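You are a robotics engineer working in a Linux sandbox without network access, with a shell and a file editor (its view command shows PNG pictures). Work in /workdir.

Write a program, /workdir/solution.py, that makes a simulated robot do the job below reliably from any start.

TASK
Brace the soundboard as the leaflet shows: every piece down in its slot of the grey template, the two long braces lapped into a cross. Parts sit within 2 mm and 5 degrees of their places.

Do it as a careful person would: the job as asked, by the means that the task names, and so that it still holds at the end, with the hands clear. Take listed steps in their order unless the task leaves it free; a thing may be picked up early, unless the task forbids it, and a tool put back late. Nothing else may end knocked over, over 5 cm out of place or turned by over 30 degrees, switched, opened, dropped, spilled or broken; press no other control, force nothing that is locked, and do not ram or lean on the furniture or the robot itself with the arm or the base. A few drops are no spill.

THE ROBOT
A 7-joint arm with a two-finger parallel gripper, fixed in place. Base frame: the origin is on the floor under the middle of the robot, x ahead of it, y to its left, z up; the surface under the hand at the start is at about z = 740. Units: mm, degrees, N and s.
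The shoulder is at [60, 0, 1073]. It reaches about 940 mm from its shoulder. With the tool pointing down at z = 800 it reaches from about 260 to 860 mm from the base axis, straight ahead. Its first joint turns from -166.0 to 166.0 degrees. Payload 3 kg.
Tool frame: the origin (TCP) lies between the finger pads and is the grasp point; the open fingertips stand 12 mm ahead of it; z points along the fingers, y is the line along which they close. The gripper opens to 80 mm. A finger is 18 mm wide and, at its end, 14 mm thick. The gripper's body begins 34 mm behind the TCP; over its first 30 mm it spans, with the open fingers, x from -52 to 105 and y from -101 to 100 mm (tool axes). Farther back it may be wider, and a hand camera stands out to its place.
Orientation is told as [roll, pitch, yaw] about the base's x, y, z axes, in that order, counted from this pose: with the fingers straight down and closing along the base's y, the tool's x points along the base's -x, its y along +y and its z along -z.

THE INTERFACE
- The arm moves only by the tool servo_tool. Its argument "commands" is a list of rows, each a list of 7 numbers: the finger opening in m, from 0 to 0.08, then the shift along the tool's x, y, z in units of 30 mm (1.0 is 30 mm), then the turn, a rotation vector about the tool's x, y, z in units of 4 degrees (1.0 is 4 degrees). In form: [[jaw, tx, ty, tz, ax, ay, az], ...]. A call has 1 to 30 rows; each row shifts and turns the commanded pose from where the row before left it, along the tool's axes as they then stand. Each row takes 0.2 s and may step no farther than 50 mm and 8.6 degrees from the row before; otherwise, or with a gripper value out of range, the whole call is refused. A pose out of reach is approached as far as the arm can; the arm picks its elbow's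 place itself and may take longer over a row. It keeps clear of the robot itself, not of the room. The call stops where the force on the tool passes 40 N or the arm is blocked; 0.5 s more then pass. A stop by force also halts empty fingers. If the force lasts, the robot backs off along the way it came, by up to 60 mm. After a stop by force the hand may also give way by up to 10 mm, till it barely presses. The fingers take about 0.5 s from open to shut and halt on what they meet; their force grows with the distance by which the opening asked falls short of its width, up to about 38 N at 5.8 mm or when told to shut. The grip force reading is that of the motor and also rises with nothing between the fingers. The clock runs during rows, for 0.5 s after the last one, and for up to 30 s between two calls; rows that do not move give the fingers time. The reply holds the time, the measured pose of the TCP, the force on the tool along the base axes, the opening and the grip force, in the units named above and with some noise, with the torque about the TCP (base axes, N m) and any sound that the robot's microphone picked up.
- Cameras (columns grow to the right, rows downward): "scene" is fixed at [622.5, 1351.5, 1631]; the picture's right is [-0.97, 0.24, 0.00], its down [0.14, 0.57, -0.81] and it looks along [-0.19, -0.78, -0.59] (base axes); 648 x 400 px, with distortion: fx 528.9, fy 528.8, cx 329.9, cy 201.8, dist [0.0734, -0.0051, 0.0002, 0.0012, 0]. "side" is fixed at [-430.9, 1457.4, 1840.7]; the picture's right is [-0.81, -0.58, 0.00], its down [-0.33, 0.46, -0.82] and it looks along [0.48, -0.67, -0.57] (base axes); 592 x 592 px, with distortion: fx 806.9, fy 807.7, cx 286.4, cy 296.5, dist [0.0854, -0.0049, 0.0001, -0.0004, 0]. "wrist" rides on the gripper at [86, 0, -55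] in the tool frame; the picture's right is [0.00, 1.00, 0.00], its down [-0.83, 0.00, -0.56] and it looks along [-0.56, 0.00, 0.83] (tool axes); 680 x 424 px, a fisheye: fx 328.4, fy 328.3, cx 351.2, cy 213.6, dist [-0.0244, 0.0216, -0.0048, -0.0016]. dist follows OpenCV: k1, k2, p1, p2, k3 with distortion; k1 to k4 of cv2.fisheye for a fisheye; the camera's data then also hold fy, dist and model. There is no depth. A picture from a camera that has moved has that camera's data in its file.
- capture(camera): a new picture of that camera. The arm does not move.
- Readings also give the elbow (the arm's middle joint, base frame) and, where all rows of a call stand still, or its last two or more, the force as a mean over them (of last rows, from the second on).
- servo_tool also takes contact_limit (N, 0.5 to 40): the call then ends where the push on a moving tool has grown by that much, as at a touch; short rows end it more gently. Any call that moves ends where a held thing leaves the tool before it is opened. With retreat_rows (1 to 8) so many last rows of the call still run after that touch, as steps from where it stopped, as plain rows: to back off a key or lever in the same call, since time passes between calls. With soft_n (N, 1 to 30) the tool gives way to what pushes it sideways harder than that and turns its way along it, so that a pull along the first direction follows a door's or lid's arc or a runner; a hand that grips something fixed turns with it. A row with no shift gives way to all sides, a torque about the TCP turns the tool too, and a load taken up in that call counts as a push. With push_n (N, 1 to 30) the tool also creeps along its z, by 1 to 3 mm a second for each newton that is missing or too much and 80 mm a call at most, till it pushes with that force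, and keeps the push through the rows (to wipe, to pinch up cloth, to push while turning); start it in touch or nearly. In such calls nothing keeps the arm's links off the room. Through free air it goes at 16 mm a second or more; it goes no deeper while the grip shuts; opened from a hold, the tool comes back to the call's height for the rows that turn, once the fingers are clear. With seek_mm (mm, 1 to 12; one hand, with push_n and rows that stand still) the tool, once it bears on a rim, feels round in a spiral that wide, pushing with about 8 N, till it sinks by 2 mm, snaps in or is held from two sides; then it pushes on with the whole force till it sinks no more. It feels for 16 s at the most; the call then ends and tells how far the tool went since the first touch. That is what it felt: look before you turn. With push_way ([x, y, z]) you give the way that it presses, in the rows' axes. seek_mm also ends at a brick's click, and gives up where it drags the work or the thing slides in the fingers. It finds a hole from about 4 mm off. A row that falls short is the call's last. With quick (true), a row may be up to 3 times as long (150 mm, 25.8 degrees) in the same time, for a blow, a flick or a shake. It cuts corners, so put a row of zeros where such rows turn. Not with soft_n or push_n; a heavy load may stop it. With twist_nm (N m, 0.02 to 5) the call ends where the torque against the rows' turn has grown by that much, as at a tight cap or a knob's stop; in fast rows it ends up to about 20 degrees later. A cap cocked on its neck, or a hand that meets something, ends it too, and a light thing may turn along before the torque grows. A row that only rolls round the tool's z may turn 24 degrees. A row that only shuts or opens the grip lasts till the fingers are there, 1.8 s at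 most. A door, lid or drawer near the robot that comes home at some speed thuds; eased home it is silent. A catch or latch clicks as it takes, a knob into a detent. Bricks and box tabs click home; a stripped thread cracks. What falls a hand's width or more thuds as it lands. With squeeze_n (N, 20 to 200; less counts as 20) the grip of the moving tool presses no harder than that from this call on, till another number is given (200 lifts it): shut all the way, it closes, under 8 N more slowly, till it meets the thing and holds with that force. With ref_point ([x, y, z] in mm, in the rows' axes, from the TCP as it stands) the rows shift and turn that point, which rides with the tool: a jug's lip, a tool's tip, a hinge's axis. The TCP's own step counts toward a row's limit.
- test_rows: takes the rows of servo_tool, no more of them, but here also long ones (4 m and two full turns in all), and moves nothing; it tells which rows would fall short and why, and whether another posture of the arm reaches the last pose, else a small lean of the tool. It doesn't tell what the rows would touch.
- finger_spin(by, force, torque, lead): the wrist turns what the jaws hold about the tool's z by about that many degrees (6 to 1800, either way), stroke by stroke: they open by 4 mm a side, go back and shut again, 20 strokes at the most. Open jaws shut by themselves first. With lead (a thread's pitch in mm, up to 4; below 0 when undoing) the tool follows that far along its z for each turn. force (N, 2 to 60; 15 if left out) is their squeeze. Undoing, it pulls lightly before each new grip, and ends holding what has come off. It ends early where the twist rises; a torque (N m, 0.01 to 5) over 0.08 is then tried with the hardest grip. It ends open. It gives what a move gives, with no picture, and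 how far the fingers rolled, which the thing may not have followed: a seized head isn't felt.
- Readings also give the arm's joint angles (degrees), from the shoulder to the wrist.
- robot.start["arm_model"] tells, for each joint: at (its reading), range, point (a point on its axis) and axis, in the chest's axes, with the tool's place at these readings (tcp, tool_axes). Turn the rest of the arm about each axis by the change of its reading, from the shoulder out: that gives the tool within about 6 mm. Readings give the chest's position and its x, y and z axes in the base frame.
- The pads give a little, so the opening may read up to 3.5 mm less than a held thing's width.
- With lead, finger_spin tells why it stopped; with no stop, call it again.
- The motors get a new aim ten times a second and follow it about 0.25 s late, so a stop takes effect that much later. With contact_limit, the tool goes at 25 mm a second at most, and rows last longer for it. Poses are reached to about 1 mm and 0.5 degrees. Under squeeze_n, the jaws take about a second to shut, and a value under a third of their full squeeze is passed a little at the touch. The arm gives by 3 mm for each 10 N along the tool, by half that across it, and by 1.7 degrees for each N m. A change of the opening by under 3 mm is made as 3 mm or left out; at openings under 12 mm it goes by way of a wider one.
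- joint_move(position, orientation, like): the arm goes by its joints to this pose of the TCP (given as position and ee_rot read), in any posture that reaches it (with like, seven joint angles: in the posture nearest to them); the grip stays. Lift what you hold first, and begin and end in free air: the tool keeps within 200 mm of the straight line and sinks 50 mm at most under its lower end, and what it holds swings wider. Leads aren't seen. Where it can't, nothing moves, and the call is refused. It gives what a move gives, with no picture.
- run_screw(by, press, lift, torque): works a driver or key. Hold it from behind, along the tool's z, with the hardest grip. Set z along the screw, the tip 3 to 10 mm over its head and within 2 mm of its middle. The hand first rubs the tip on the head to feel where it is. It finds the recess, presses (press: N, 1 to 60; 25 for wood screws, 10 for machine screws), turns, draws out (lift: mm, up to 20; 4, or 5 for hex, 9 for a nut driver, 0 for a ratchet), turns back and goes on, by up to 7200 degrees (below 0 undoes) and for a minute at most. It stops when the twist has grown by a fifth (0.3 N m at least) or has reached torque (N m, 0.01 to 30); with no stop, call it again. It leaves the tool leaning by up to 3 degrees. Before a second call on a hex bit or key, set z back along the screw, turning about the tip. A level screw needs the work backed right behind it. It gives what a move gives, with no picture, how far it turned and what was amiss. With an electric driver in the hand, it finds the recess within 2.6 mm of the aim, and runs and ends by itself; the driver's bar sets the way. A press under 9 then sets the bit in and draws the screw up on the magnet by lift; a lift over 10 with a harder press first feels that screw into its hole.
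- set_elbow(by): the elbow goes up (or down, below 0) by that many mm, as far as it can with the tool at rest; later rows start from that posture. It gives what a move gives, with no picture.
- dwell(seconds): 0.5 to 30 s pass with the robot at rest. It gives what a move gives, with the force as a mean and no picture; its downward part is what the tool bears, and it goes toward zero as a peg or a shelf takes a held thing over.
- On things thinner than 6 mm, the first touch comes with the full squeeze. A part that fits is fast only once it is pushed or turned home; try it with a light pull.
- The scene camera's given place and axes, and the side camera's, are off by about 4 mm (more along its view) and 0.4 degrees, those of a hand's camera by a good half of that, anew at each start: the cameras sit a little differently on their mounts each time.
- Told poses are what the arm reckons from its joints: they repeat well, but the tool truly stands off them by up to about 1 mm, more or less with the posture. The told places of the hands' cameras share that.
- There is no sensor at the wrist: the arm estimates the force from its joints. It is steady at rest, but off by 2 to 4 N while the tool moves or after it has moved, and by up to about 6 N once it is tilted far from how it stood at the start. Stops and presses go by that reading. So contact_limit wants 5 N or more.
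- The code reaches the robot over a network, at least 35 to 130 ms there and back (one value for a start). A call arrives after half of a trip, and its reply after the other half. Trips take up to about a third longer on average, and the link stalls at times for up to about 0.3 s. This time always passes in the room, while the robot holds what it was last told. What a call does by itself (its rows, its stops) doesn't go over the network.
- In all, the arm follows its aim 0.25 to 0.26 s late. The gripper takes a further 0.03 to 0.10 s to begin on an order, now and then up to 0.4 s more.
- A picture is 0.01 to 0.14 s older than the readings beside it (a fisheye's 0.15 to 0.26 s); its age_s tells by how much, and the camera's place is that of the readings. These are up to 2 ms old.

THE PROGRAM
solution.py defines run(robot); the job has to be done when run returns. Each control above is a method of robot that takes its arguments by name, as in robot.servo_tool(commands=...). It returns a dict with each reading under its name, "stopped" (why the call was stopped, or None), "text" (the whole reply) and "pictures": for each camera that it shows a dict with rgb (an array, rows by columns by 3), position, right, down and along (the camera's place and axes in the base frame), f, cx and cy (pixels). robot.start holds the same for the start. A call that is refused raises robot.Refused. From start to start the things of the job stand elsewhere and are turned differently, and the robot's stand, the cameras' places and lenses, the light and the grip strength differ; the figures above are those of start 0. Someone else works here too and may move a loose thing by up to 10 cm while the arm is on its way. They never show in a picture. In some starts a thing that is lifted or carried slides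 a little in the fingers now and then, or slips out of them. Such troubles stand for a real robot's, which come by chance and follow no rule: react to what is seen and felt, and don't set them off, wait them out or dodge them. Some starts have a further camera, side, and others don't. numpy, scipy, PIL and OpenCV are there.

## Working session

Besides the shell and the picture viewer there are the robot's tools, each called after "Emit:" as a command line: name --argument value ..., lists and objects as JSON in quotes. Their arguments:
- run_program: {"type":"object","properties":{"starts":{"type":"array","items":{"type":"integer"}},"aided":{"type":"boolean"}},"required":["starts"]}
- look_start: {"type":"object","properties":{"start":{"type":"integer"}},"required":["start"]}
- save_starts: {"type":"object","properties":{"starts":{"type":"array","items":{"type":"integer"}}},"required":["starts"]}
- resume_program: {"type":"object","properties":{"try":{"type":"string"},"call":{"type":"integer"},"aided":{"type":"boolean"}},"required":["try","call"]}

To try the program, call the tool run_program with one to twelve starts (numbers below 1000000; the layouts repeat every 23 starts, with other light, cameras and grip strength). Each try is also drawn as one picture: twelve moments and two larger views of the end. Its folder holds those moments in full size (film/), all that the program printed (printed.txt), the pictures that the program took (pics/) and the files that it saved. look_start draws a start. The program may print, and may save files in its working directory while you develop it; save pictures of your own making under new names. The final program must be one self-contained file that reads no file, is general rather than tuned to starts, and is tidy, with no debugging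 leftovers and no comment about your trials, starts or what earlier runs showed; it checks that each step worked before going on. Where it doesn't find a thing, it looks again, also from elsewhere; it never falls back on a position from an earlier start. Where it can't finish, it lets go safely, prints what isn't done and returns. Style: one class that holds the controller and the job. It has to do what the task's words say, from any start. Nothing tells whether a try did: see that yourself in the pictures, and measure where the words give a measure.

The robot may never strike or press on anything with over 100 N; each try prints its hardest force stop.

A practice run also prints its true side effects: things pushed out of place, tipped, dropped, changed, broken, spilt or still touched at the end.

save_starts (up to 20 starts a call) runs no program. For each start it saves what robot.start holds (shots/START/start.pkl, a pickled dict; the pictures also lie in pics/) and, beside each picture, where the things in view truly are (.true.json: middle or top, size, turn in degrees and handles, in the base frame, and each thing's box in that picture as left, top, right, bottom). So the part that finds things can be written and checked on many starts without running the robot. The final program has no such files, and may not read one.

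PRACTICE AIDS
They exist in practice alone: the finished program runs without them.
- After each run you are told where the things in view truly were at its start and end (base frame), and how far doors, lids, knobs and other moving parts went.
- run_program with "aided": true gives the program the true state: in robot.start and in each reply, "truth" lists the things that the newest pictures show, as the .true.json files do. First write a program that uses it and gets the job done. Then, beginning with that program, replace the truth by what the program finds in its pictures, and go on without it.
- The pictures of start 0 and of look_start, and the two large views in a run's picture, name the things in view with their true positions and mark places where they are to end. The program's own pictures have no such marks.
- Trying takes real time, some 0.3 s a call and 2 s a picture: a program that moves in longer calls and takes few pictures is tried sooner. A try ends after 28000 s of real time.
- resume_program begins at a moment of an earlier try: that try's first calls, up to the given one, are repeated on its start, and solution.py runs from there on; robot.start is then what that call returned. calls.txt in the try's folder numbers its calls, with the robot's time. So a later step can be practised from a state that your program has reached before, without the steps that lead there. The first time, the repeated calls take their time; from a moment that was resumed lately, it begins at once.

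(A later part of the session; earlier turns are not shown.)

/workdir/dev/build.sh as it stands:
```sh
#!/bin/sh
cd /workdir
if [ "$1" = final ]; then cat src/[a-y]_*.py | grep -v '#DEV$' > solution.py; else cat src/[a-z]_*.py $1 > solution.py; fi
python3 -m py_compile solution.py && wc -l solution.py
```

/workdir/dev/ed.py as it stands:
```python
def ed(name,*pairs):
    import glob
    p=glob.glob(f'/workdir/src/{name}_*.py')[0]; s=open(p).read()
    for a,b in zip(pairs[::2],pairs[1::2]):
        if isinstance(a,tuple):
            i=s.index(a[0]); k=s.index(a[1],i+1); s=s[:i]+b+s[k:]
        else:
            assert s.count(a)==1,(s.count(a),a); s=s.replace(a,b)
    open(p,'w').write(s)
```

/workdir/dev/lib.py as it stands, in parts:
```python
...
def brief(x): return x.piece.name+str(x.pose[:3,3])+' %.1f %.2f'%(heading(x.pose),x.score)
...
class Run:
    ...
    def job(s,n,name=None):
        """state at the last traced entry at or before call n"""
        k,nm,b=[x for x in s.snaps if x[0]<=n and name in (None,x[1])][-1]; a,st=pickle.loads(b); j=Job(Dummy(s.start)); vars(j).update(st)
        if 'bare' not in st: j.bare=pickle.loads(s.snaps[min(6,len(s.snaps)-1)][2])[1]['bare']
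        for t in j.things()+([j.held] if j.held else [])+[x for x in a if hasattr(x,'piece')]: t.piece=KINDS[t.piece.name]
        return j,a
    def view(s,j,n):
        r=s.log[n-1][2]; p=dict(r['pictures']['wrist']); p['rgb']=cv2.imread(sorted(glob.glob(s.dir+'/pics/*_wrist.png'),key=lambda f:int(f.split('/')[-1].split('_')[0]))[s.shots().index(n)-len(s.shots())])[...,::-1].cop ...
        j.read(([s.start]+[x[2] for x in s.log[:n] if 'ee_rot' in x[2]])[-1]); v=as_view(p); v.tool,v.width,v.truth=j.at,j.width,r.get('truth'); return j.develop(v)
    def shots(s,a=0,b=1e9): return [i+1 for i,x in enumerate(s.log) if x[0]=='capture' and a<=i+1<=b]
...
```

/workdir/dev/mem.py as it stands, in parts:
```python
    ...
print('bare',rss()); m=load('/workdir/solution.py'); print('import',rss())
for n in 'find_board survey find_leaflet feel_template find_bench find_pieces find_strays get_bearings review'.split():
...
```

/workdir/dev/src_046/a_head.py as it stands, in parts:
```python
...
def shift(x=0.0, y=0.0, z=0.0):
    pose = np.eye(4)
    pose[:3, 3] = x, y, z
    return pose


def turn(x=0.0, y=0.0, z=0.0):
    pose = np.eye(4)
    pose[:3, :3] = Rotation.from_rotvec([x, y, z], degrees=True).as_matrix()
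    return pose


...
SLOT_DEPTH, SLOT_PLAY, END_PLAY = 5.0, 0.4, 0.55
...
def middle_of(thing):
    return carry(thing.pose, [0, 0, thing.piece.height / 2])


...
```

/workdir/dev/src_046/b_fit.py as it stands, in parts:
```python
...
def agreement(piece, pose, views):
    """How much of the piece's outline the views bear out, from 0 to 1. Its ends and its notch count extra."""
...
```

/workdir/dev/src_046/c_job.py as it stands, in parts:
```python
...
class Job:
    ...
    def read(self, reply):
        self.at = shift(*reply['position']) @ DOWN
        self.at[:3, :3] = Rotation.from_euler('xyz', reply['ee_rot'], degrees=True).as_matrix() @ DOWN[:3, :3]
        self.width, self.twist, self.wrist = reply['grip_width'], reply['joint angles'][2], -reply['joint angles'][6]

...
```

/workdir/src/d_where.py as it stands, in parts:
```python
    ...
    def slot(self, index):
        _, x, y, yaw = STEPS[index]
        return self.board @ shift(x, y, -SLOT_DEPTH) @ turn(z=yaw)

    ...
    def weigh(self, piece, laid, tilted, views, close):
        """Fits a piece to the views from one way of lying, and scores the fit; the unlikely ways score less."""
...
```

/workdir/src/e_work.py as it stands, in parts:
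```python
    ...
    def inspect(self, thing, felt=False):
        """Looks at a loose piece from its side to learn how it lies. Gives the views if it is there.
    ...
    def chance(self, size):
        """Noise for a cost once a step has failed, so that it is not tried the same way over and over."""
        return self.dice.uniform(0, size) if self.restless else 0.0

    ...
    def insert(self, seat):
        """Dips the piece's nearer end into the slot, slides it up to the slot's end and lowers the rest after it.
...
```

```bash
cd /workdir; python3 dev/s18.py 048 | cut -c1-330 | grep -v ': pk in ok[0-9]* pk $' | grep -v ': rollT pk in ok[0-9]* pk $'| grep -v ': pk park rollT pk in ok[0-9]* pk $' | grep -v ': pk park pk in ok[0-9]* pk $' | grep "drops\|drag\|FORCE\|FAIL\|!"; awk '$1>=345 && $1<=430' runs/048_start329/trace.txt | grep -v "find_pieces\|missing\|trim\|any_grasp" | cut -c1-150 | head -50
```

```text
048_start297 drops 14 pk 
  51 bridge plate 2.0: FORCE68 rub-0.1 pk slid park pk 
  148 X2 2.5: m no !the_fingers_met_ pk park pk in ok222 pk 
  614 F -5.0: pk in ok649 pk !slipped_out_of_t rollT rollT rollT pk 
048_start299 drops 14 pk 
  51 bridge plate -2.0: FORCE68 rub0.1 pk 
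  340 F -2.5: m no FORCE371 dragT gone pk park rollT pk in ok429 rollT pk 
  794 neck graft 5.0: dragT gone m ok843 pk 
048_start320 drops 14 pk 
  88 X1 1.5: m no rollF FORCE116 dragT rollT pk park rollT pk in ok184 pk 
  449 F 0.8: pk !slipped_out_of_t rollF pk park pk in ok519 gone pk 
  829 neck graft 3.5: m no dragT gone m ok873 pk 
048_start322 drops 14 pk 
  150 X2 5.0: !does_not_lie_as_ !does_not_lie_as_ !does_not_lie_as_ !does_not_lie_as_ !does_not_lie_as_ !does_not_lie_as_ !does_not_lie_as_ !the_fingers_met_ !does_not_lie_as_ !does_not_lie_as_ !the_fingers_met_ pk in ok354 pk !slipped_out_of_t pk 
  391 long tone bar 3.5: pk in ok422 pk !slipped_out_of_t pk 
  548 F -1.5: pk !slipped_out_of_t rollT pk in ok616 pk 
  887 neck graft 1.5: dragT gone m ok926 pk 
  940 thick cross bar -2.0: rollF FORCE967 dragT pk park rollT pk in ok1020 pk 
048_start324 drops 14 pk 
  496 F 0.8: FORCE522 !the_fingers_did_ pk 
048_start329 drops 14 pk 
  364 F -0.8: m no dragT gone m no dragT gone FORCE446 rollT !does_not_lie_as_ dragT gone FORCE497 dragT FORCE514 dragT pk FAILED park rollT pk 
  561 F -2.5: pk in ok596 pk !slipped_out_of_t pk 
  631 F -0.8: m no FORCE660 dragT gone m ok679 pk 
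  888 neck graft -2.0: m no dragT gone m ok933 pk 
  1043 tail block 2.0: pk park rollT pk in ok1105 ok1109 ok1113 ok1117 gone no ok1123 ok1127 ok1131 ok1135 ok1139 ok1143 ok1147 ok1151 pk !slipped_out_of_t rollF pk park rollT pk in ok1221
349 lay_down (527.0 -44.2 739.9 118.8) -> None
351    side finger brace(787.0 202.3 739.9 76.1)0.98 [-0.  0.  1.]
351 inspect finger brace(787.0 202.3 739.9 76.1)0.98 -> .
353    along [ 0.53  0.15 -0.12] 0.03 0.94 dz -0.16
357    width 5.7 7.0 axis 1 [ 15.64 755.26 758.7   60.26  -0.2   -0.  ]
358 pick finger brace(787.0 202.9 739.9 76.1)0.98 . . . -> None
361    in hand [-0.31 -0.1   0.54] [-0.01  0.16  0.1 ] 0.86
361    grip [ 0.69 -0.06 18.85] slot [-0.04 -0.03  0.18] 0.04 0.44
361 aim_at_slot 5 (484.4 333.8 754.9 -180.0) -> (484.5 333.8 755.1 -180.0)
364 DROP finger brace -0.8
364 attempt TROUBLE the finger brace slipped (test)
374 recover -> None
377    in slot finger brace(484.1 333.6 754.9 0.0)0.38
377    side finger brace(485.3 330.8 763.5 2.1)0.63 [-0.04  0.61  0.79]
379    in slot finger brace(484.2 336.1 758.3 -0.1)0.84
379 inspect finger brace(484.2 336.1 758.3 -0.1)0.84 False -> .
379    ends [3.29 3.48] [-0.19  2.35] 44.07
379 check 5 -> False
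381    in slot finger brace(484.2 333.6 755.0 -0.0)0.37
381    side finger brace(484.4 336.3 758.1 -1.0)0.81 [0.02 0.68 0.73]
383    in slot finger brace(484.3 336.2 758.2 -0.0)0.87
383 inspect finger brace(484.3 336.2 758.2 -0.0)0.87 False -> .
383    ends [3.26 3.36] [-0.16  2.45] 43.23
385    in slot finger brace(483.8 333.6 755.0 0.0)0.38
385    side finger brace(483.3 336.0 758.3 4.3)0.79 [-0.1   0.68  0.73]
387    in slot finger brace(483.8 336.1 758.2 -0.1)0.86
387 inspect finger brace(483.8 336.1 758.2 -0.1)0.86 -> .
389    along [ 0.06  0.09 -0.09] 0.05 0.96 dz None
394    drag -47.17 [  0. -30.   0.] 0.16 [2.2, 1.8, -0.5]
395    dragged [ -0.6 -29.8   0.3] [1.8, 3.1, 1.2]
396 drag_clear finger brace(483.2 308.2 762.6 -0.1)0.86 . . -> True
398    side 0 0.0
398 inspect finger brace(483.2 308.2 762.6 -0.1)0.86 -> None
408    in slot finger brace(485.1 333.6 758.7 0.0)0.52
408    side finger brace(485.0 340.5 763.4 0.1)0.89 [-0.  1.  0.]
410    in slot finger brace(484.9 341.9 760.9 0.2)0.62
410    side finger brace(484.9 341.9 760.9 0.2)0.62 [-0.    0.95  0.32]
410 inspect finger brace(484.9 341.9 760.9 0.2)0.62 False -> .
410    ends [6.02 5.92] [0.52 8.06] 71.32
410 check 5 -> False
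412    in slot finger brace(484.8 333.5 758.8 0.0)0.56
412    side finger brace(484.9 340.1 760.2 0.3)0.89 [-0.    0.58  0.81]
414    in slot finger brace(484.9 341.8 760.7 -0.0)0.63
414    side finger brace(484.9 341.8 760.7 -0.0)0.63 [0.   0.94 0.34]
414 inspect finger brace(484.9 341.8 760.7 -0.0)0.63 False -> .
414    ends [5.71 5.81] [0.44 8.04] 70.37
416    in slot finger brace(485.0 333.7 758.8 -0.0)0.57
416    side finger brace(485.0 340.1 760.2 0.1)0.89 [0.   0.58 0.82]
418    in slot finger brace(485.0 341.9 760.8 0.1)0.63
418    side finger brace(485.0 341.9 760.8 0.1)0.63 [-0.    0.95  0.32]
```

```bash
cd /workdir; cat > /tmp/t.py <<'EOF'
exec(open('/workdir/dev/lib.py').read())
def hist(run,name,xy,a,b,r=45):
    R=Run(run); last=None
    for n in R.shots(a,b):
        for t in R.log[n-1][2].get('truth') or []:
            if name in t['name'] and norm(np.array(t['centre'][:2])-xy)<r:
                s=(t['centre'],t['yaw'],t['tilt'],t['foot_top_z'])
                if s!=last: print(n,s)
                last=s
hist('048_start329','finger',[484,334],364,540,35)
print()
hist('048_start322','bottom-n',[430,240],150,350,90)
EOF
python3 /tmp/t.py; awk '$1>=419 && $1<=535' runs/048_start329/trace.txt | grep "drag\|roll\|TROUBLE\|stop\| inspect" | cut -c1-130 | grep -v False; echo;  awk '$1>=150 && $1<=230' runs/048_start322/trace.txt | grep -v "find_pieces\|missing\|trim" | cut -c1-130 | head -24
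```

```text
368 ([484.0, 332.0, 762.0], -180.0, 44, [756.0, 769.0])
398 ([484.0, 336.0, 762.0], 180.0, 121, [756.0, 768.0])
400 ([485.0, 336.0, 762.0], -180.0, 121, [756.0, 768.0])
406 ([485.0, 336.0, 762.0], 180.0, 122, [756.0, 768.0])
410 ([485.0, 336.0, 762.0], -180.0, 122, [756.0, 768.0])
412 ([485.0, 336.0, 762.0], 180.0, 121, [756.0, 768.0])
414 ([485.0, 336.0, 762.0], -180.0, 121, [756.0, 768.0])
416 ([485.0, 336.0, 762.0], 180.0, 121, [756.0, 768.0])
418 ([485.0, 336.0, 762.0], -180.0, 121, [756.0, 768.0])
427 ([485.0, 336.0, 762.0], -180.0, 122, [756.0, 768.0])
429 ([485.0, 336.0, 762.0], 180.0, 122, [756.0, 768.0])
432 ([485.0, 336.0, 762.0], -180.0, 121, [756.0, 768.0])
434 ([485.0, 336.0, 762.0], -180.0, 122, [756.0, 768.0])
438 ([485.0, 336.0, 762.0], 180.0, 122, [756.0, 768.0])
440 ([485.0, 336.0, 762.0], -180.0, 121, [756.0, 768.0])
442 ([485.0, 336.0, 762.0], 180.0, 121, [756.0, 768.0])
449 ([485.0, 336.0, 762.0], -180.0, 121, [756.0, 768.0])
451 ([485.0, 336.0, 762.0], 180.0, 121, [756.0, 768.0])
454 ([485.0, 336.0, 762.0], 180.0, 122, [756.0, 768.0])
458 ([485.0, 336.0, 762.0], -180.0, 121, [756.0, 768.0])
467 ([485.0, 336.0, 762.0], 180.0, 121, [756.0, 768.0])
474 ([485.0, 336.0, 762.0], 180.0, 122, [756.0, 768.0])
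500 ([484.0, 336.0, 762.0], -180.0, 122, [756.0, 768.0])
517 ([485.0, 356.0, 763.0], 179.0, 90, [760.0, 767.0])

155 ([432.0, 238.0, 769.0], -135.0, 37, [759.0, 778.0])
284 ([431.0, 239.0, 768.0], -135.0, 27, [759.0, 778.0])
324 ([430.0, 239.0, 767.0], -135.0, 9, [759.0, 776.0])
340 ([417.0, 253.0, 784.0], -135.0, 0, [776.0, 792.0])
423    stop: stopped in row 11: the force on the tool changed by as much as was asked; the commanded po z=778.8 w=0.0 [1.2, 2.1, 0
423    drag -18.78 [  0. -30.   0.] 2.71 [1.2, 2.1, 0.8]
424    dragged [ -0.9 -29.9  -1.4] [2.2, 2.0, -1.8]
425 drag_clear finger brace(484.1 312.4 762.7 0.1)0.63 . . -> True
427 inspect finger brace(484.1 312.4 762.7 0.1)0.63 -> None
440 inspect finger brace(485.0 341.4 763.3 179.9)0.61 -> .
446    stop: stopped in row 6: the force on the tool passed its limit at 40 N (the readings are from af z=779.7 w=24.6 [0.7, 1.6, 
446    rolled 14 [0.45 3.43 8.19] [0.7, 1.6, -2.5]
447 roll_over finger brace(485.2 341.3 759.9 179.8)0.61 . . -> True
451 inspect finger brace(484.8 338.7 758.8 179.6)0.60 -> .
454 attempt TROUBLE the finger brace does not lie as it seemed to
465 inspect finger brace(485.1 341.9 760.4 0.0)0.66 -> .
470    drag -20.8 [  0. -30.   0.] 2.51 [-0.4, 1.3, 4.8]
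471    dragged [  0.3 -31.2  -2.4] [2.9, 1.9, -1.2]
472 drag_clear finger brace(485.4 311.1 762.6 0.0)0.66 . . -> True
474 inspect finger brace(485.4 311.1 762.6 0.0)0.66 -> None
491 inspect finger brace(484.7 341.8 760.5 -0.1)0.62 -> .
496    drag -20.15 [  0. -30.   0.] 2.5 [-0.3, -0.3, 4.5]
497    stop: stopped in row 5: the force on the tool passed its limit at 40 N (the readings are from af z=779.1 w=0.0 [0.5, 1.9, -
497    dragged [ 0.5 -2.8  0.3] [0.5, 1.9, -2.0]
498 drag_clear finger brace(485.2 339.4 762.6 -0.1)0.62 . . -> True
507 inspect finger brace(484.2 340.6 765.2 -0.1)0.76 -> .
513    drag 32.44 [ 0. 30.  0.] 3.25 [-1.5, 2.1, 6.3]
514    stop: stopped in row 11: the force on the tool passed its limit at 40 N (the readings are from a z=779.0 w=0.0 [2.2, 3.0, -
514    dragged [ 1.  22.4  0.2] [2.2, 3.0, -0.2]
515 drag_clear finger brace(485.2 363.9 762.0 -0.1)0.76 . . -> True
519 inspect finger brace(485.0 361.8 763.5 -1.0)0.88 -> .

150 DROP bottom-notched cross brace 5.0
150 attempt TROUBLE the bottom-notched cross brace slipped (test)
163 recover -> None
165    in slot bottom-notched cross brace(432.1 241.1 757.7 -136.7)0.54
165    side bottom-notched cross brace(432.1 241.1 757.7 -136.7)0.54 [-0.01  0.    1.  ]
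167    in slot bottom-notched cross brace(435.3 234.3 762.4 -135.2)0.64
167    side bottom-notched cross brace(435.3 234.3 762.4 -135.2)0.64 [0.   0.68 0.73]
167 inspect bottom-notched cross brace(435.3 234.3 762.4 -135.2)0.64 False -> .
167    ends [6.96 8.11] [0.21 7.09] 42.89
170    in slot bottom-notched cross brace(428.9 239.2 762.4 -135.3)0.33
170    side bottom-notched cross brace(439.5 245.7 768.8 44.2)0.80 [-0.03 -0.53  0.84]
173    in slot bottom-notched cross brace(435.2 234.8 762.3 -135.2)0.76
173 inspect bottom-notched cross brace(435.2 234.8 762.3 -135.2)0.76 -> .
173 any_grasp bottom-notched cross brace(435.2 234.8 762.3 -135.2)0.76 . -> .
175    along [0.02 0.09 0.17] 0.05 0.36 dz None
175 attempt TROUBLE the bottom-notched cross brace does not lie as it seemed to
177 recover -> None
180    in slot bottom-notched cross brace(432.0 241.0 757.6 -136.7)0.53
180    side bottom-notched cross brace(434.4 234.6 761.8 -135.0)0.57 [0.01 0.55 0.83]
182    in slot bottom-notched cross brace(434.9 233.9 762.6 -135.2)0.65
182    side bottom-notched cross brace(434.9 233.9 762.6 -135.2)0.65 [0.   0.67 0.74]
182 inspect bottom-notched cross brace(434.9 233.9 762.6 -135.2)0.65 False -> .
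182    ends [7.14 8.26] [0.73 7.12] 42.4
184    in slot bottom-notched cross brace(432.7 241.9 757.2 -136.7)0.53
```

View /workdir/runs/048_start329/film.png

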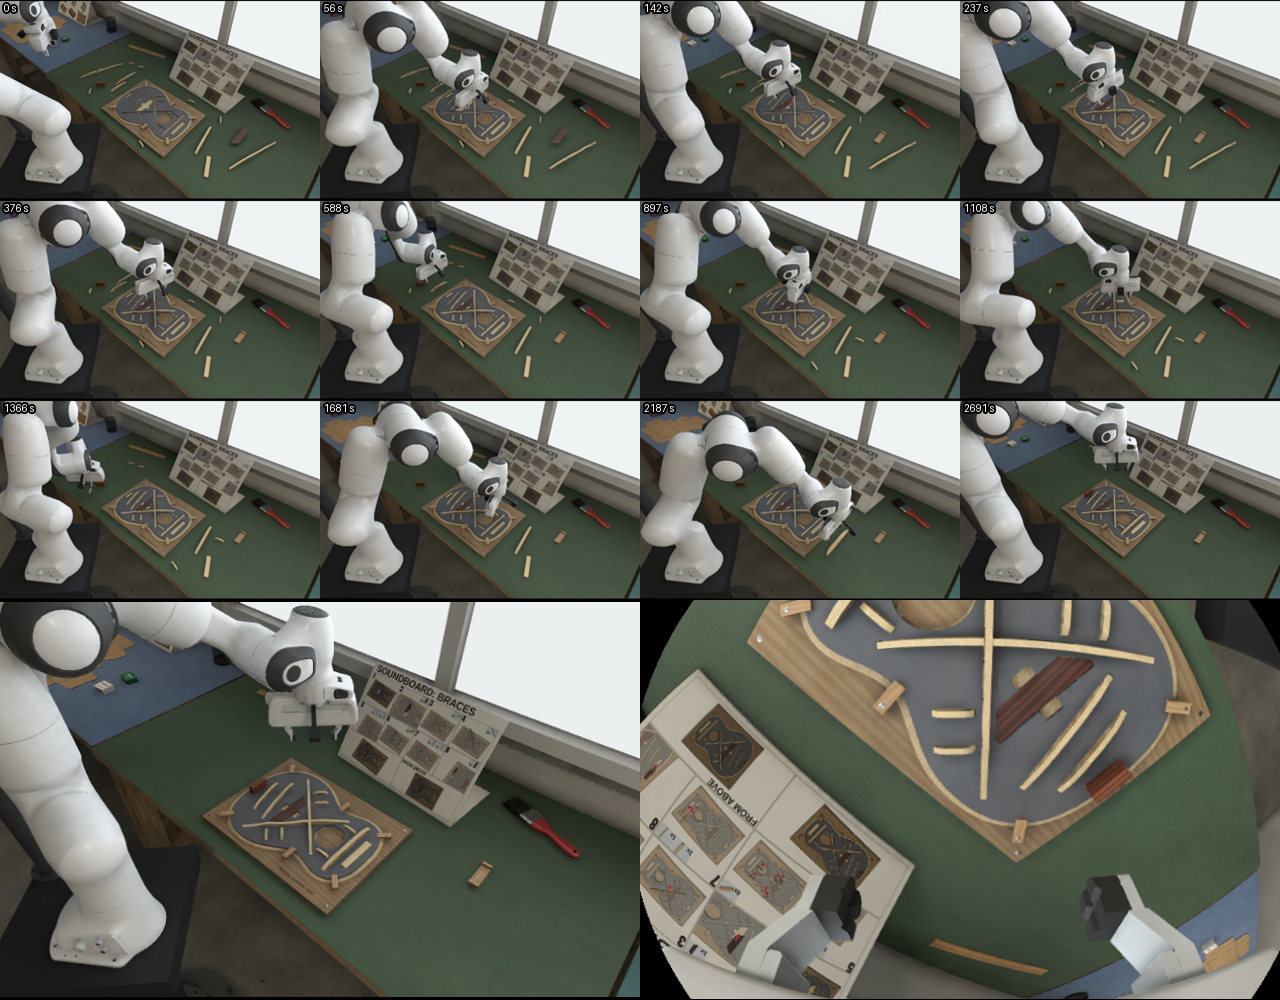

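```bash
cd /workdir; cat > /tmp/e.py <<'EOF'
import sys; sys.path.insert(0,'/workdir/dev')
from ed import ed
ed('d',
('''        gap = piece.width + 2 * SLOT_PLAY
        for lean''','''        return max(fits'''),
'''        if len(views) > 1 and max(fit.score for fit in fits[:2]) < 0.85:
            fits += [self.weigh(piece, self.slot(index) @ wedge, True, views, True) for wedge in wedges(piece)]
''')
ed('a',
'''def holds_on(thing):''','''def wedges(piece):
    """The poses, in its slot's frame, in which a piece leans between the two rims, foot or head first."""
    gap = piece.width + 2 * SLOT_PLAY
    for lean, side in itertools.product((15, 40, 65), (1, -1)):
        sunk = gap * np.sin(np.radians(lean))
        pose = shift(0, side * gap / 2, SLOT_DEPTH) @ turn(-side * lean) @ shift(0, -side * piece.width / 2, -sunk)
        if sunk < 10:
            yield from (pose, pose @ shift(z=piece.height) @ turn(180))


def holds_on(thing):''')
ed('e',
'''        if agreement(piece, pose, [view]) < 0.5:
            raise RuntimeError(f'the {piece.name} does not lie''','''        if agreement(piece, pose, [view]) < 0.5 - self.chance(0.3):
            raise RuntimeError(f'the {piece.name} does not lie''')
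EOF
python3 /tmp/e.py; cat > /tmp/t.py <<'EOF'
exec(open('/workdir/dev/lib.py').read())
import time
for run,lo,hi in [('048_start329',374,420),('048_start329',1100,1125),('047_start329',560,566)]:
    R=Run(run)
    for k,nm,b in R.snaps:
        if nm!='inspect' or not lo<=k<=hi: continue
        j,a=R.job(k,nm); shots=iter(R.shots(k+1))
        j.look=lambda pose=None,j=j,shots=shots: R.view(j,next(shots))
        th=min(j.loose,key=lambda t:norm(t.pose-a[0].pose)); t=time.time()
        import io,contextlib
        with contextlib.redirect_stdout(io.StringIO()): r=j.inspect(th)
        print(run,k,r and (brief(th), middle_of(th), np.degrees(np.arccos(th.pose[2,2])).round()), '%.1fs'%(time.time()-t))
EOF
python3 /tmp/t.py
```

```text
048_start329 374 ('finger brace[484.23 336.14 758.28] -0.1 0.84', array([484.21, 331.97, 762.6 ]), np.float64(44.0)) 0.7s
048_start329 379 ('finger brace[484.26 336.24 758.21] -0.0 0.87', array([484.25, 332.13, 762.58]), np.float64(43.0)) 0.7s
048_start329 383 ('finger brace[483.76 336.13 758.15] -0.1 0.86', array([483.77, 332.05, 762.55]), np.float64(43.0)) 0.6s
048_start329 396 None 0.2s
048_start329 406 ('finger brace[484.98 340.71 765.78] 0.1 0.77', array([484.96, 335.7 , 762.48]), np.float64(123.0)) 0.6s
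048_start329 410 ('finger brace[484.86 340.74 765.87] -0.2 0.74', array([484.85, 335.81, 762.45]), np.float64(125.0)) 0.7s
048_start329 414 ('finger brace[484.97 340.81 765.82] 0.0 0.73', array([484.96, 335.82, 762.5 ]), np.float64(124.0)) 0.7s
048_start329 1103 ('tail block[310.02 403.01 753.67] 45.0 0.92', array([310.03, 403.03, 768.67]), np.float64(0.0)) 0.4s
048_start329 1105 ('bottom-notched cross brace[452.4  296.44 754.87] -90.1 0.94', array([452.4 , 296.44, 762.87]), np.float64(0.0)) 0.9s
048_start329 1109 ('long tone bar[368.01 354.04 754.96] -121.1 0.91', array([368.01, 354.03, 761.96]), np.float64(0.0)) 0.5s
048_start329 1113 ('short tone bar[333.68 374.   754.93] -120.9 0.94', array([333.68, 374.  , 761.93]), np.float64(0.0)) 0.5s
048_start329 1117 None 0.2s
048_start329 1119 ('finger brace[485.18 373.7  754.86] 0.1 0.90', array([485.17, 373.7 , 760.86]), np.float64(0.0)) 0.4s
048_start329 1123 ('finger brace[380.79 230.14 754.83] -89.9 0.94', array([380.79, 230.13, 760.83]), np.float64(0.0)) 0.4s
047_start329 560 ('finger brace[556.5  236.19 758.  ] -44.9 0.87', array([553.6 , 233.29, 762.37]), np.float64(43.0)) 0.7s
047_start329 565 ('finger brace[556.72 236.01 758.43] -45.0 0.81', array([553.78, 233.06, 762.75]), np.float64(44.0)) 0.7s
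```

```bash
cd /workdir; dev/build.sh final; awk 'length>120' solution.py; grep -n "note(\|DEV\|REC\|pickle\|open(" solution.py; python3 - <<'EOF'
import ast,re,collections
s=open('/workdir/solution.py').read(); t=ast.parse(s)
words=collections.Counter(re.findall(r'[A-Za-z_]\w*',re.sub(r'""".*?"""|#.*','',s,flags=0)))
for n in ast.walk(t):
    if isinstance(n,ast.FunctionDef):
        if words[n.name]<2: print('unused def',n.name)
        st={x.id for x in ast.walk(n) if isinstance(x,ast.Name) and isinstance(x.ctx,ast.Store)}|{a.arg for a in n.args.args}
        ld={x.id for x in ast.walk(n) if isinstance(x,ast.Name) and isinstance(x.ctx,ast.Load)}
        if st-ld-{'_','self'}: print(n.name,'unused',st-ld-{'_','self'})
for n in t.body:
    if isinstance(n,ast.Assign):
        for x in ast.walk(n):
            if isinstance(x,ast.Name) and isinstance(x.ctx,ast.Store) and words[x.id]<2: print('unused const',x.id)
    if isinstance(n,(ast.Import,ast.ImportFrom)):
        for a in n.names:
            if words[a.asname or a.name]<2: print('unused import',a.name)
for a in set(re.findall(r'self\.(\w+)',s)):
    if words[a]<2: print('attr',a)
EOF
python3 -m pyflakes solution.py 2>&1 | head; grep -n "#" solution.py | grep -v "# ----" | cut -c1-150
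```

```text
1720 solution.py
unused def __init__
python3.13: No module named pyflakes
53:DOWN = np.diag([-1.0, 1.0, -1.0, 1.0])      # the tool with its fingers straight down
55:CAMERA = np.array([86.0, 0.0, -55.0])       # in the tool's frame
192:BASE_TOP, MAT_TOP, CLAMP_TOP = -8.0, -20.0, 7.0                     # heights over the template's top
194:CLAMPS = [(31, 106, 90), (171, 95, 46), (-189, 124, 132)]           # place and direction, mirrored on the other side
499:    offset -= 0.6 * np.clip(inside - outside, -1.5, 1.5)        # blur lets the brighter side's colour reach farther
684:        if band.mean() < 0.9:           # pieces that touch make one blob
708:        self.mount = np.eye(4)          # how the hand camera truly sits, against how it is told to
711:        self.drops, self.refuted = [], []       # where pieces fell, and where one was wrongly thought to lie
712:        self.held = self.grip = None    # the thing in the fingers and its pose in the tool's frame
713:        self.trust = 0.0                # how much speaks for the names given to the two cross braces
769:            self.send([shift(z=z) @ self.aim for z in (2, 4, 2, 0, 0, 0)])      # the arm catches up only while it moves
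962:        spread = [9, 9, 1e-3, 3, 4, 4, 4, 0.5, 0.5, 0.5]        # views from above cannot tell the height: that is felt
1540:        bottom = max(0, SLOT_DEPTH + 12 - self.grip[2, 3])          # the fingertips may meet the template first
1673:            except (RuntimeError, ValueError) as error:         # a fit with nothing to go on raises ValueError
1686:        for index in range(2, len(STEPS)):          # the plate lies sunk, and the lap holds the lower brace
```

Emit:
run_program --starts '[1012,1013,1014,1015,1016,1017,1018,1019]'

```text
start 1012: the program ran to its end; ended at 906 s after 434 calls; force stops 1, the hardest at 40 N; side effects: none; picture: runs/049_start1012/film.png
truly, at the start (base frame, mm): top-notched cross brace middle [398.0, 506.0, 748.0], turned -2.0 degrees; bottom-notched cross brace middle [424.0, -21.0, 748.0], turned -2.0 degrees; thick cross bar middle [503.0, -60.0, 748.0], turned 1.0 degrees; long tone bar middle [413.0, 570.0, 747.0], turned 6.0 degrees; short tone bar middle [259.0, 585.0, 747.0], turned -53.0 degrees; finger brace middle [356.0, 607.0, 746.0], turned -177.0 degrees; finger brace middle [598.0, 510.0, 746.0], turned -43.0 degrees; finger brace middle [319.0, 719.0, 746.0], turned -143.0 degrees; finger brace middle [401.0, -245.0, 746.0], turned 103.0 degrees; finger brace middle [496.0, -285.0, 746.0], turned -173.0 degrees; finger brace middle [500.0, -227.0, 746.0], turned 120.0 degrees; flat neck graft middle [308.0, -133.0, 744.0], turned -151.0 degrees; tail block middle [482.0, 654.0, 755.0], turned -92.0 degrees; dark bridge plate middle [505.0, -145.0, 753.0], turned -110.0 degrees; wooden rest middle [505.0, -145.0, 745.0], turned -20.0 degrees; bracing leaflet middle [752.0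, 176.0, 873.0], turned -91.0 degrees
truly, at the end (base frame, mm): top-notched cross brace middle [380.0, 240.0, 763.0], turned -45.0 degrees; bottom-notched cross brace middle [429.0, 240.0, 763.0], turned -135.0 degrees; thick cross bar middle [406.0, 88.0, 763.0], turned 0.0 degrees; long tone bar middle [410.0, 340.0, 762.0], turned 14.0 degrees; short tone bar middle [400.0, 378.0, 762.0], turned 14.0 degrees; finger brace middle [507.0, 271.0, 761.0], turned 135.0 degrees; finger brace middle [479.0, 243.0, 761.0], turned -45.0 degrees; finger brace middle [331.0, 243.0, 761.0], turned -135.0 degrees; finger brace middle [304.0, 272.0, 761.0], turned -135.0 degrees; finger brace middle [352.0, 123.0, 761.0], turned -90.0 degrees; finger brace middle [458.0, 123.0, 761.0], turned 90.0 degrees; flat neck graft middle [406.0, 58.0, 759.0], turned 0.0 degrees; tail block middle [404.0, 415.0, 770.0], turned -180.0 degrees; dark bridge plate middle [405.0, 286.0, 757.0], turned -90.0 degrees

start 1013: the program ran to its end; ended at 1083 s after 511 calls; force stops 0; side effects: none; picture: runs/049_start1013/film.png
truly, at the start (base frame, mm): top-notched cross brace middle [292.0, 653.0, 748.0], turned 22.0 degrees; bottom-notched cross brace middle [679.0, 137.0, 748.0], turned 46.0 degrees; thick cross bar middle [714.0, 73.0, 748.0], turned 30.0 degrees; long tone bar middle [316.0, 508.0, 747.0], turned -149.0 degrees; short tone bar middle [66.0, 499.0, 747.0], turned 97.0 degrees; finger brace middle [133.0, 576.0, 746.0], turned 175.0 degrees; finger brace middle [203.0, 510.0, 746.0], turned 108.0 degrees; finger brace middle [467.0, 653.0, 746.0], turned 37.0 degrees; finger brace middle [706.0, -95.0, 746.0], turned 23.0 degrees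; finger brace middle [847.0, 147.0, 746.0], turned 94.0 degrees; finger brace middle [854.0, 1.0, 746.0], turned -136.0 degrees; flat neck graft middle [587.0, -20.0, 744.0], turned 132.0 degrees; tail block middle [223.0, 417.0, 755.0], turned -80.0 degrees; dark bridge plate middle [800.0, 56.0, 753.0], turned -49.0 degrees
truly, at the end (base frame, mm): top-notched cross brace middle [453.0, 297.0, 763.0], turned 0.0 degrees; bottom-notched cross brace middle [488.0, 332.0, 763.0], turned -90.0 degrees; thick cross bar middle [577.0, 207.0, 763.0], turned 45.0 degrees; long tone bar middle [403.0, 389.0, 762.0], turned -121.0 degrees; short tone bar middle [369.0, 409.0, 762.0], turned 59.0 degrees; finger brace middle [416.0, 265.0, 761.0], turned -90.0 degrees; finger brace middle [519.0, 409.0, 761.0], turned 0.0 degrees; finger brace middle [519.0, 369.0, 761.0], turned 0.0 degrees; finger brace middle [376.0, 265.0, 761.0], turned 90.0 degrees; finger brace middle [515.0, 195.0, 761.0], turned 135.0 degrees; finger brace middle [591.0, 269.0, 761.0], turned -45.0 degrees; flat neck graft middle [598.0, 186.0, 759.0], turned 45.0 degrees; tail block middle [346.0, 438.0, 770.0], turned -135.0 degrees; dark bridge plate middle [438.0, 347.0, 757.0], turned -45.0 degrees

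start 1014: the program ran to its end; ended at 961 s after 470 calls; force stops 0; side effects: none; picture: runs/049_start1014/film.png
truly, at the start (base frame, mm): top-notched cross brace middle [246.0, 463.0, 748.0], turned 48.0 degrees; bottom-notched cross brace middle [718.0, 270.0, 748.0], turned -53.0 degrees; thick cross bar middle [788.0, -101.0, 748.0], turned 20.0 degrees; long tone bar middle [275.0, 662.0, 747.0], turned -155.0 degrees; short tone bar middle [21.0, 505.0, 747.0], turned -98.0 degrees; finger brace middle [142.0, 567.0, 746.0], turned 24.0 degrees; finger brace middle [215.0, 509.0, 746.0], turned 50.0 degrees; finger brace middle [159.0, 330.0, 746.0], turned -129.0 degrees; finger brace middle [616.0, 46.0, 746.0], turned -108.0 degrees; finger brace middle [519.0, -66.0, 746.0], turned 150.0 degrees; finger brace middle [757.0, 98.0, 746.0], turned 100.0 degrees; flat neck graft middle [665.0, 124.0, 744.0], turned 53.0 degrees; tail block middle [202.0, 704.0, 755.0], turned -139.0 degrees; dark bridge plate middle [757.0, 7.0, 753.0], turned -38.0 degrees
truly, at the end (base frame, mm): top-notched cross brace middle [417.0, 262.0, 763.0], turned 0.0 degrees; bottom-notched cross brace middle [453.0, 297.0, 763.0], turned -90.0 degrees; thick cross bar middle [542.0, 172.0, 763.0], turned 45.0 degrees; long tone bar middle [367.0, 353.0, 762.0], turned -121.0 degrees; short tone bar middle [333.0, 373.0, 762.0], turned -121.0 degrees; finger brace middle [480.0, 160.0, 761.0], turned -45.0 degrees; finger brace middle [484.0, 373.0, 761.0], turned 0.0 degrees; finger brace middle [380.0, 229.0, 761.0], turned -90.0 degrees; finger brace middle [485.0, 334.0, 761.0], turned 0.0 degrees; finger brace middle [341.0, 230.0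, 761.0], turned -90.0 degrees; finger brace middle [555.0, 234.0, 761.0], turned 135.0 degrees; flat neck graft middle [563.0, 150.0, 759.0], turned 45.0 degrees; tail block middle [311.0, 403.0, 770.0], turned -136.0 degrees; dark bridge plate middle [402.0, 312.0, 757.0], turned -45.0 degrees

start 1015: the program ran to its end; ended at 978 s after 462 calls; force stops 0; side effects: none; picture: runs/049_start1015/film.png
truly, at the start (base frame, mm): top-notched cross brace middle [264.0, 610.0, 748.0], turned 49.0 degrees; bottom-notched cross brace middle [612.0, 155.0, 748.0], turned 46.0 degrees; thick cross bar middle [728.0, 214.0, 748.0], turned -126.0 degrees; long tone bar middle [297.0, 690.0, 747.0], turned 44.0 degrees; short tone bar middle [101.0, 800.0, 747.0], turned -85.0 degrees; finger brace middle [233.0, 671.0, 746.0], turned -121.0 degrees; finger brace middle [176.0, 675.0, 746.0], turned 94.0 degrees; finger brace middle [205.0, 324.0, 746.0], turned -21.0 degrees; finger brace middle [689.0, -4.0, 746.0], turned -135.0 degrees; finger brace middle [746.0, 323.0, 746.0], turned 59.0 degrees; finger brace middle [573.0, 47.0, 746.0], turned 27.0 degrees; flat neck graft middle [638.0, -42.0, 744.0], turned -61.0 degrees; tail block middle [272.0, 761.0, 755.0], turned 162.0 degrees; dark bridge plate middle [728.0, 116.0, 753.0], turned -40.0 degrees; bracing leaflet middle [646.0, 623.0, 873.0], turned -45.0 degrees; wooden rest middle [728.0, 116.0, 745.0], turned 50.0 degrees
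truly, at the end (base frame, mm): top-notched cross brace middle [382.0, 368.0, 763.0], turned 0.0 degrees; bottom-notched cross brace middle [417.0, 403.0, 763.0], turned -90.0 degrees; thick cross bar middle [507.0, 278.0, 763.0], turned -135.0 degrees; long tone bar middle [332.0, 459.0, 762.0], turned 59.0 degrees; short tone bar middle [298.0, 479.0, 762.0], turned -121.0 degrees; finger brace middle [449.0, 440.0, 761.0], turned 180.0 degrees; finger brace middle [448.0, 479.0, 761.0], turned 0.0 degrees; finger brace middle [345.0, 335.0, 761.0], turned -90.0 degrees; finger brace middle [445.0, 265.0, 761.0], turned -45.0 degrees; finger brace middle [520.0, 340.0, 761.0], turned 135.0 degrees; finger brace middle [305.0, 335.0, 761.0], turned 90.0 degrees; flat neck graft middle [528.0, 257.0, 759.0], turned 45.0 degrees; tail block middle [276.0, 510.0, 770.0], turned -135.0 degrees; dark bridge plate middle [367.0, 418.0, 757.0], turned -45.0 degrees; bracing leaflet middle [646.0, 623.0, 873.0], turned -45.0 degrees

start 1016: the program ran to its end; ended at 949 s after 452 calls; force stops 0; side effects: none; picture: runs/049_start1016/film.png
truly, at the start (base frame, mm): top-notched cross brace middle [509.0, 195.0, 748.0], turned 1.0 degrees; bottom-notched cross brace middle [475.0, -551.0, 748.0], turned 176.0 degrees; thick cross bar middle [711.0, -219.0, 748.0], turned -96.0 degrees; long tone bar middle [431.0, 372.0, 747.0], turned 169.0 degrees; short tone bar middle [703.0, 386.0, 747.0], turned 161.0 degrees; finger brace middle [549.0, 266.0, 746.0], turned 76.0 degrees; finger brace middle [550.0, 321.0, 746.0], turned -45.0 degrees; finger brace middle [409.0, 254.0, 746.0], turned -127.0 degrees; finger brace middle [483.0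, -339.0, 746.0], turned -19.0 degrees; finger brace middle [665.0, -502.0, 746.0], turned -146.0 degrees; finger brace middle [374.0, -474.0, 746.0], turned 113.0 degrees; flat neck graft middle [427.0, -407.0, 744.0], turned -5.0 degrees; tail block middle [746.0, 237.0, 755.0], turned -152.0 degrees; dark bridge plate middle [596.0, -413.0, 753.0], turned -117.0 degrees
truly, at the end (base frame, mm): top-notched cross brace middle [480.0, -60.0, 763.0], turned -45.0 degrees; bottom-notched cross brace middle [529.0, -61.0, 763.0], turned -135.0 degrees; thick cross bar middle [505.0, -212.0, 763.0], turned 180.0 degrees; long tone bar middle [510.0, 40.0, 762.0], turned -166.0 degrees; short tone bar middle [499.0, 78.0, 762.0], turned -166.0 degrees; finger brace middle [607.0, -28.0, 761.0], turned -45.0 degrees; finger brace middle [403.0, -29.0, 761.0], turned 45.0 degrees; finger brace middle [578.0, -57.0, 761.0], turned 135.0 degrees; finger brace middle [431.0, -57.0, 761.0], turned 45.0 degrees; finger brace middle [558.0, -178.0, 761.0], turned -90.0 degrees; finger brace middle [452.0, -178.0, 761.0], turned 90.0 degrees; flat neck graft middle [504.0, -242.0, 759.0], turned 0.0 degrees; tail block middle [504.0, 115.0, 770.0], turned 180.0 degrees; dark bridge plate middle [505.0, -14.0, 757.0], turned -90.0 degrees; bracing leaflet middle [867.0, -51.0, 873.0], turned -98.0 degrees

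start 1017: the program ran to its end; ended at 1180 s after 548 calls; force stops 0; side effects: none; picture: runs/049_start1017/film.png
truly, at the start (base frame, mm): top-notched cross brace middle [416.0, 491.0, 748.0], turned 42.0 degrees; bottom-notched cross brace middle [782.0, 105.0, 748.0], turned 47.0 degrees; thick cross bar middle [852.0, 123.0, 748.0], turned 49.0 degrees; long tone bar middle [529.0, 551.0, 747.0], turned -140.0 degrees; short tone bar middle [524.0, 670.0, 747.0], turned -1.0 degrees; finger brace middle [372.0, 528.0, 746.0], turned -9.0 degrees; finger brace middle [215.0, 480.0, 746.0], turned -7.0 degrees; finger brace middle [296.0, 459.0, 746.0], turned 42.0 degrees; finger brace middle [815.0, -117.0, 746.0], turned 119.0 degrees; finger brace middle [760.0, -105.0, 746.0], turned -45.0 degrees; finger brace middle [749.0, -28.0, 746.0], turned 114.0 degrees; flat neck graft middle [911.0, 68.0, 744.0], turned 65.0 degrees; tail block middle [407.0, 581.0, 755.0], turned 11.0 degrees; dark bridge plate middle [919.0, -54.0, 753.0], turned -43.0 degrees
truly, at the end (base frame, mm): top-notched cross brace middle [559.0, 262.0, 763.0], turned 0.0 degrees; bottom-notched cross brace middle [594.0, 297.0, 763.0], turned -90.0 degrees; thick cross bar middle [684.0, 172.0, 763.0], turned 45.0 degrees; long tone bar middle [509.0, 353.0, 762.0], turned -121.0 degrees; short tone bar middle [475.0, 373.0, 762.0], turned -121.0 degrees; finger brace middle [626.0, 334.0, 761.0], turned 0.0 degrees; finger brace middle [482.0, 229.0, 761.0], turned -90.0 degrees; finger brace middle [625.0, 374.0, 761.0], turned 0.0 degrees; finger brace middle [621.0, 160.0, 761.0], turned 135.0 degrees; finger brace middle [697.0, 234.0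, 761.0], turned -45.0 degrees; finger brace middle [522.0, 230.0, 761.0], turned 90.0 degrees; flat neck graft middle [705.0, 150.0, 759.0], turned 45.0 degrees; tail block middle [452.0, 403.0, 770.0], turned 45.0 degrees; dark bridge plate middle [544.0, 312.0, 757.0], turned -45.0 degrees

start 1018: the program ran to its end; ended at 1134 s after 532 calls; force stops 0; side effects: none; picture: runs/049_start1018/film.png
truly, at the start (base frame, mm): top-notched cross brace middle [357.0, 566.0, 748.0], turned 49.0 degrees; bottom-notched cross brace middle [668.0, 108.0, 748.0], turned 44.0 degrees; thick cross bar middle [878.0, 299.0, 748.0], turned 55.0 degrees; long tone bar middle [144.0, 675.0, 747.0], turned 65.0 degrees; short tone bar middle [260.0, 601.0, 747.0], turned 29.0 degrees; finger brace middle [196.0, 488.0, 746.0], turned 50.0 degrees; finger brace middle [316.0, 725.0, 746.0], turned 155.0 degrees; finger brace middle [272.0, 684.0, 746.0], turned -129.0 degrees; finger brace middle [720.0, 22.0, 746.0], turned 44.0 degrees; finger brace middle [786.0, 140.0, 746.0], turned -178.0 degrees; finger brace middle [616.0, -41.0, 746.0], turned 8.0 degrees; flat neck graft middle [771.0, -53.0, 744.0], turned -168.0 degrees; tail block middle [148.0, 419.0, 755.0], turned -123.0 degrees; dark bridge plate middle [890.0, 65.0, 753.0], turned -28.0 degrees
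truly, at the end (base frame, mm): top-notched cross brace middle [453.0, 297.0, 763.0], turned 0.0 degrees; bottom-notched cross brace middle [488.0, 332.0, 763.0], turned -90.0 degrees; thick cross bar middle [577.0, 207.0, 763.0], turned 45.0 degrees; long tone bar middle [403.0, 388.0, 762.0], turned 59.0 degrees; short tone bar middle [369.0, 409.0, 762.0], turned 59.0 degrees; finger brace middle [519.0, 369.0, 761.0], turned 0.0 degrees; finger brace middle [516.0, 194.0, 761.0], turned 135.0 degrees; finger brace middle [519.0, 409.0, 761.0], turned 180.0 degrees; finger brace middle [376.0, 265.0, 761.0], turned 90.0 degrees; finger brace middle [591.0, 269.0, 761.0], turned 135.0 degrees; finger brace middle [416.0, 264.0, 761.0], turned -90.0 degrees; flat neck graft middle [599.0, 185.0, 759.0], turned -135.0 degrees; tail block middle [346.0, 438.0, 770.0], turned -134.0 degrees; dark bridge plate middle [437.0, 347.0, 757.0], turned -45.0 degrees; bracing leaflet middle [715.0, 571.0, 873.0], turned -47.0 degrees

start 1019: the program ran to its end; ended at 1005 s after 467 calls; force stops 0; side effects: none; picture: runs/049_start1019/film.png
truly, at the start (base frame, mm): top-notched cross brace middle [123.0, 659.0, 748.0], turned -151.0 degrees; bottom-notched cross brace middle [883.0, -6.0, 748.0], turned -153.0 degrees; thick cross bar middle [678.0, 83.0, 748.0], turned 56.0 degrees; long tone bar middle [281.0, 570.0, 747.0], turned 45.0 degrees; short tone bar middle [243.0, 493.0, 747.0], turned 45.0 degrees; finger brace middle [81.0, 458.0, 746.0], turned 87.0 degrees; finger brace middle [370.0, 682.0, 746.0], turned -15.0 degrees; finger brace middle [301.0, 727.0, 746.0], turned -17.0 degrees; finger brace middle [383.0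, 76.0, 746.0], turned 119.0 degrees; finger brace middle [656.0, 343.0, 746.0], turned 150.0 degrees; finger brace middle [787.0, 202.0, 746.0], turned 76.0 degrees; flat neck graft middle [669.0, -55.0, 744.0], turned 71.0 degrees; tail block middle [133.0, 509.0, 755.0], turned 2.0 degrees; dark bridge plate middle [852.0, 89.0, 753.0], turned -45.0 degrees
truly, at the end (base frame, mm): top-notched cross brace middle [417.0, 262.0, 763.0], turned 0.0 degrees; bottom-notched cross brace middle [453.0, 297.0, 763.0], turned -90.0 degrees; thick cross bar middle [542.0, 171.0, 763.0], turned 45.0 degrees; long tone bar middle [368.0, 353.0, 762.0], turned 59.0 degrees; short tone bar middle [334.0, 373.0, 762.0], turned 59.0 degrees; finger brace middle [340.0, 229.0, 761.0], turned 90.0 degrees; finger brace middle [484.0, 374.0, 761.0], turned 0.0 degrees; finger brace middle [481.0, 159.0, 761.0], turned -45.0 degrees; finger brace middle [380.0, 229.0, 761.0], turned 90.0 degrees; finger brace middle [555.0, 234.0, 761.0], turned 135.0 degrees; finger brace middle [485.0, 334.0, 761.0], turned -180.0 degrees; flat neck graft middle [563.0, 151.0, 759.0], turned 45.0 degrees; tail block middle [311.0, 404.0, 770.0], turned 45.0 degrees; dark bridge plate middle [402.0, 311.0, 757.0], turned -45.0 degrees
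```

```bash
cd /workdir; cp solution.py dev/final_049.py; ls runs/049_start1012 runs/049_start1012/film | head -40 | tr '\n' ' '; echo; cat runs/049*/printed.txt; sed -n 40,75p runs/049_start1012/calls.txt | cut -c1-210; grep -c . runs/049_start1012/calls.txt; grep -i "40 N\|left\|slip" runs/049*/calls.txt | cut -c1-260
```

```text
runs/049_start1012: calls.txt film film.png pics printed.txt solution.py  runs/049_start1012/film: 00_0s.png 01_25s.png 02_89s.png 03_118s.png 04_170s.png 05_213s.png 06_299s.png 07_372s.png 08_514s.png 09_633s.png 10_827s.png 11_906s.png 
40 97.0 s servo_tool
41 98.6 s servo_tool
42 99.8 s servo_tool
43 101.0 s servo_tool
44 102.2 s servo_tool
45 103.6 s servo_tool
46 105.6 s servo_tool
47 112.2 s servo_tool
48 113.4 s servo_tool
49 113.5 s capture
50 116.3 s servo_tool
51 118.4 s servo_tool
52 119.6 s servo_tool
53 120.8 s servo_tool
54 122.0 s servo_tool
55 126.7 s servo_tool
56 128.1 s servo_tool
57 129.5 s servo_tool
58 131.5 s servo_tool
59 136.5 s servo_tool
60 136.6 s capture
61 139.1 s servo_tool
62 142.1 s servo_tool
63 144.3 s servo_tool
64 147.3 s servo_tool
65 147.4 s capture
66 152.5 s servo_tool
67 152.6 s capture
68 155.4 s servo_tool
69 155.4 s capture
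70 157.2 s servo_tool
71 158.9 s servo_tool
72 161.5 s servo_tool
73 162.9 s servo_tool
74 164.9 s servo_tool
75 170.1 s servo_tool
434
```

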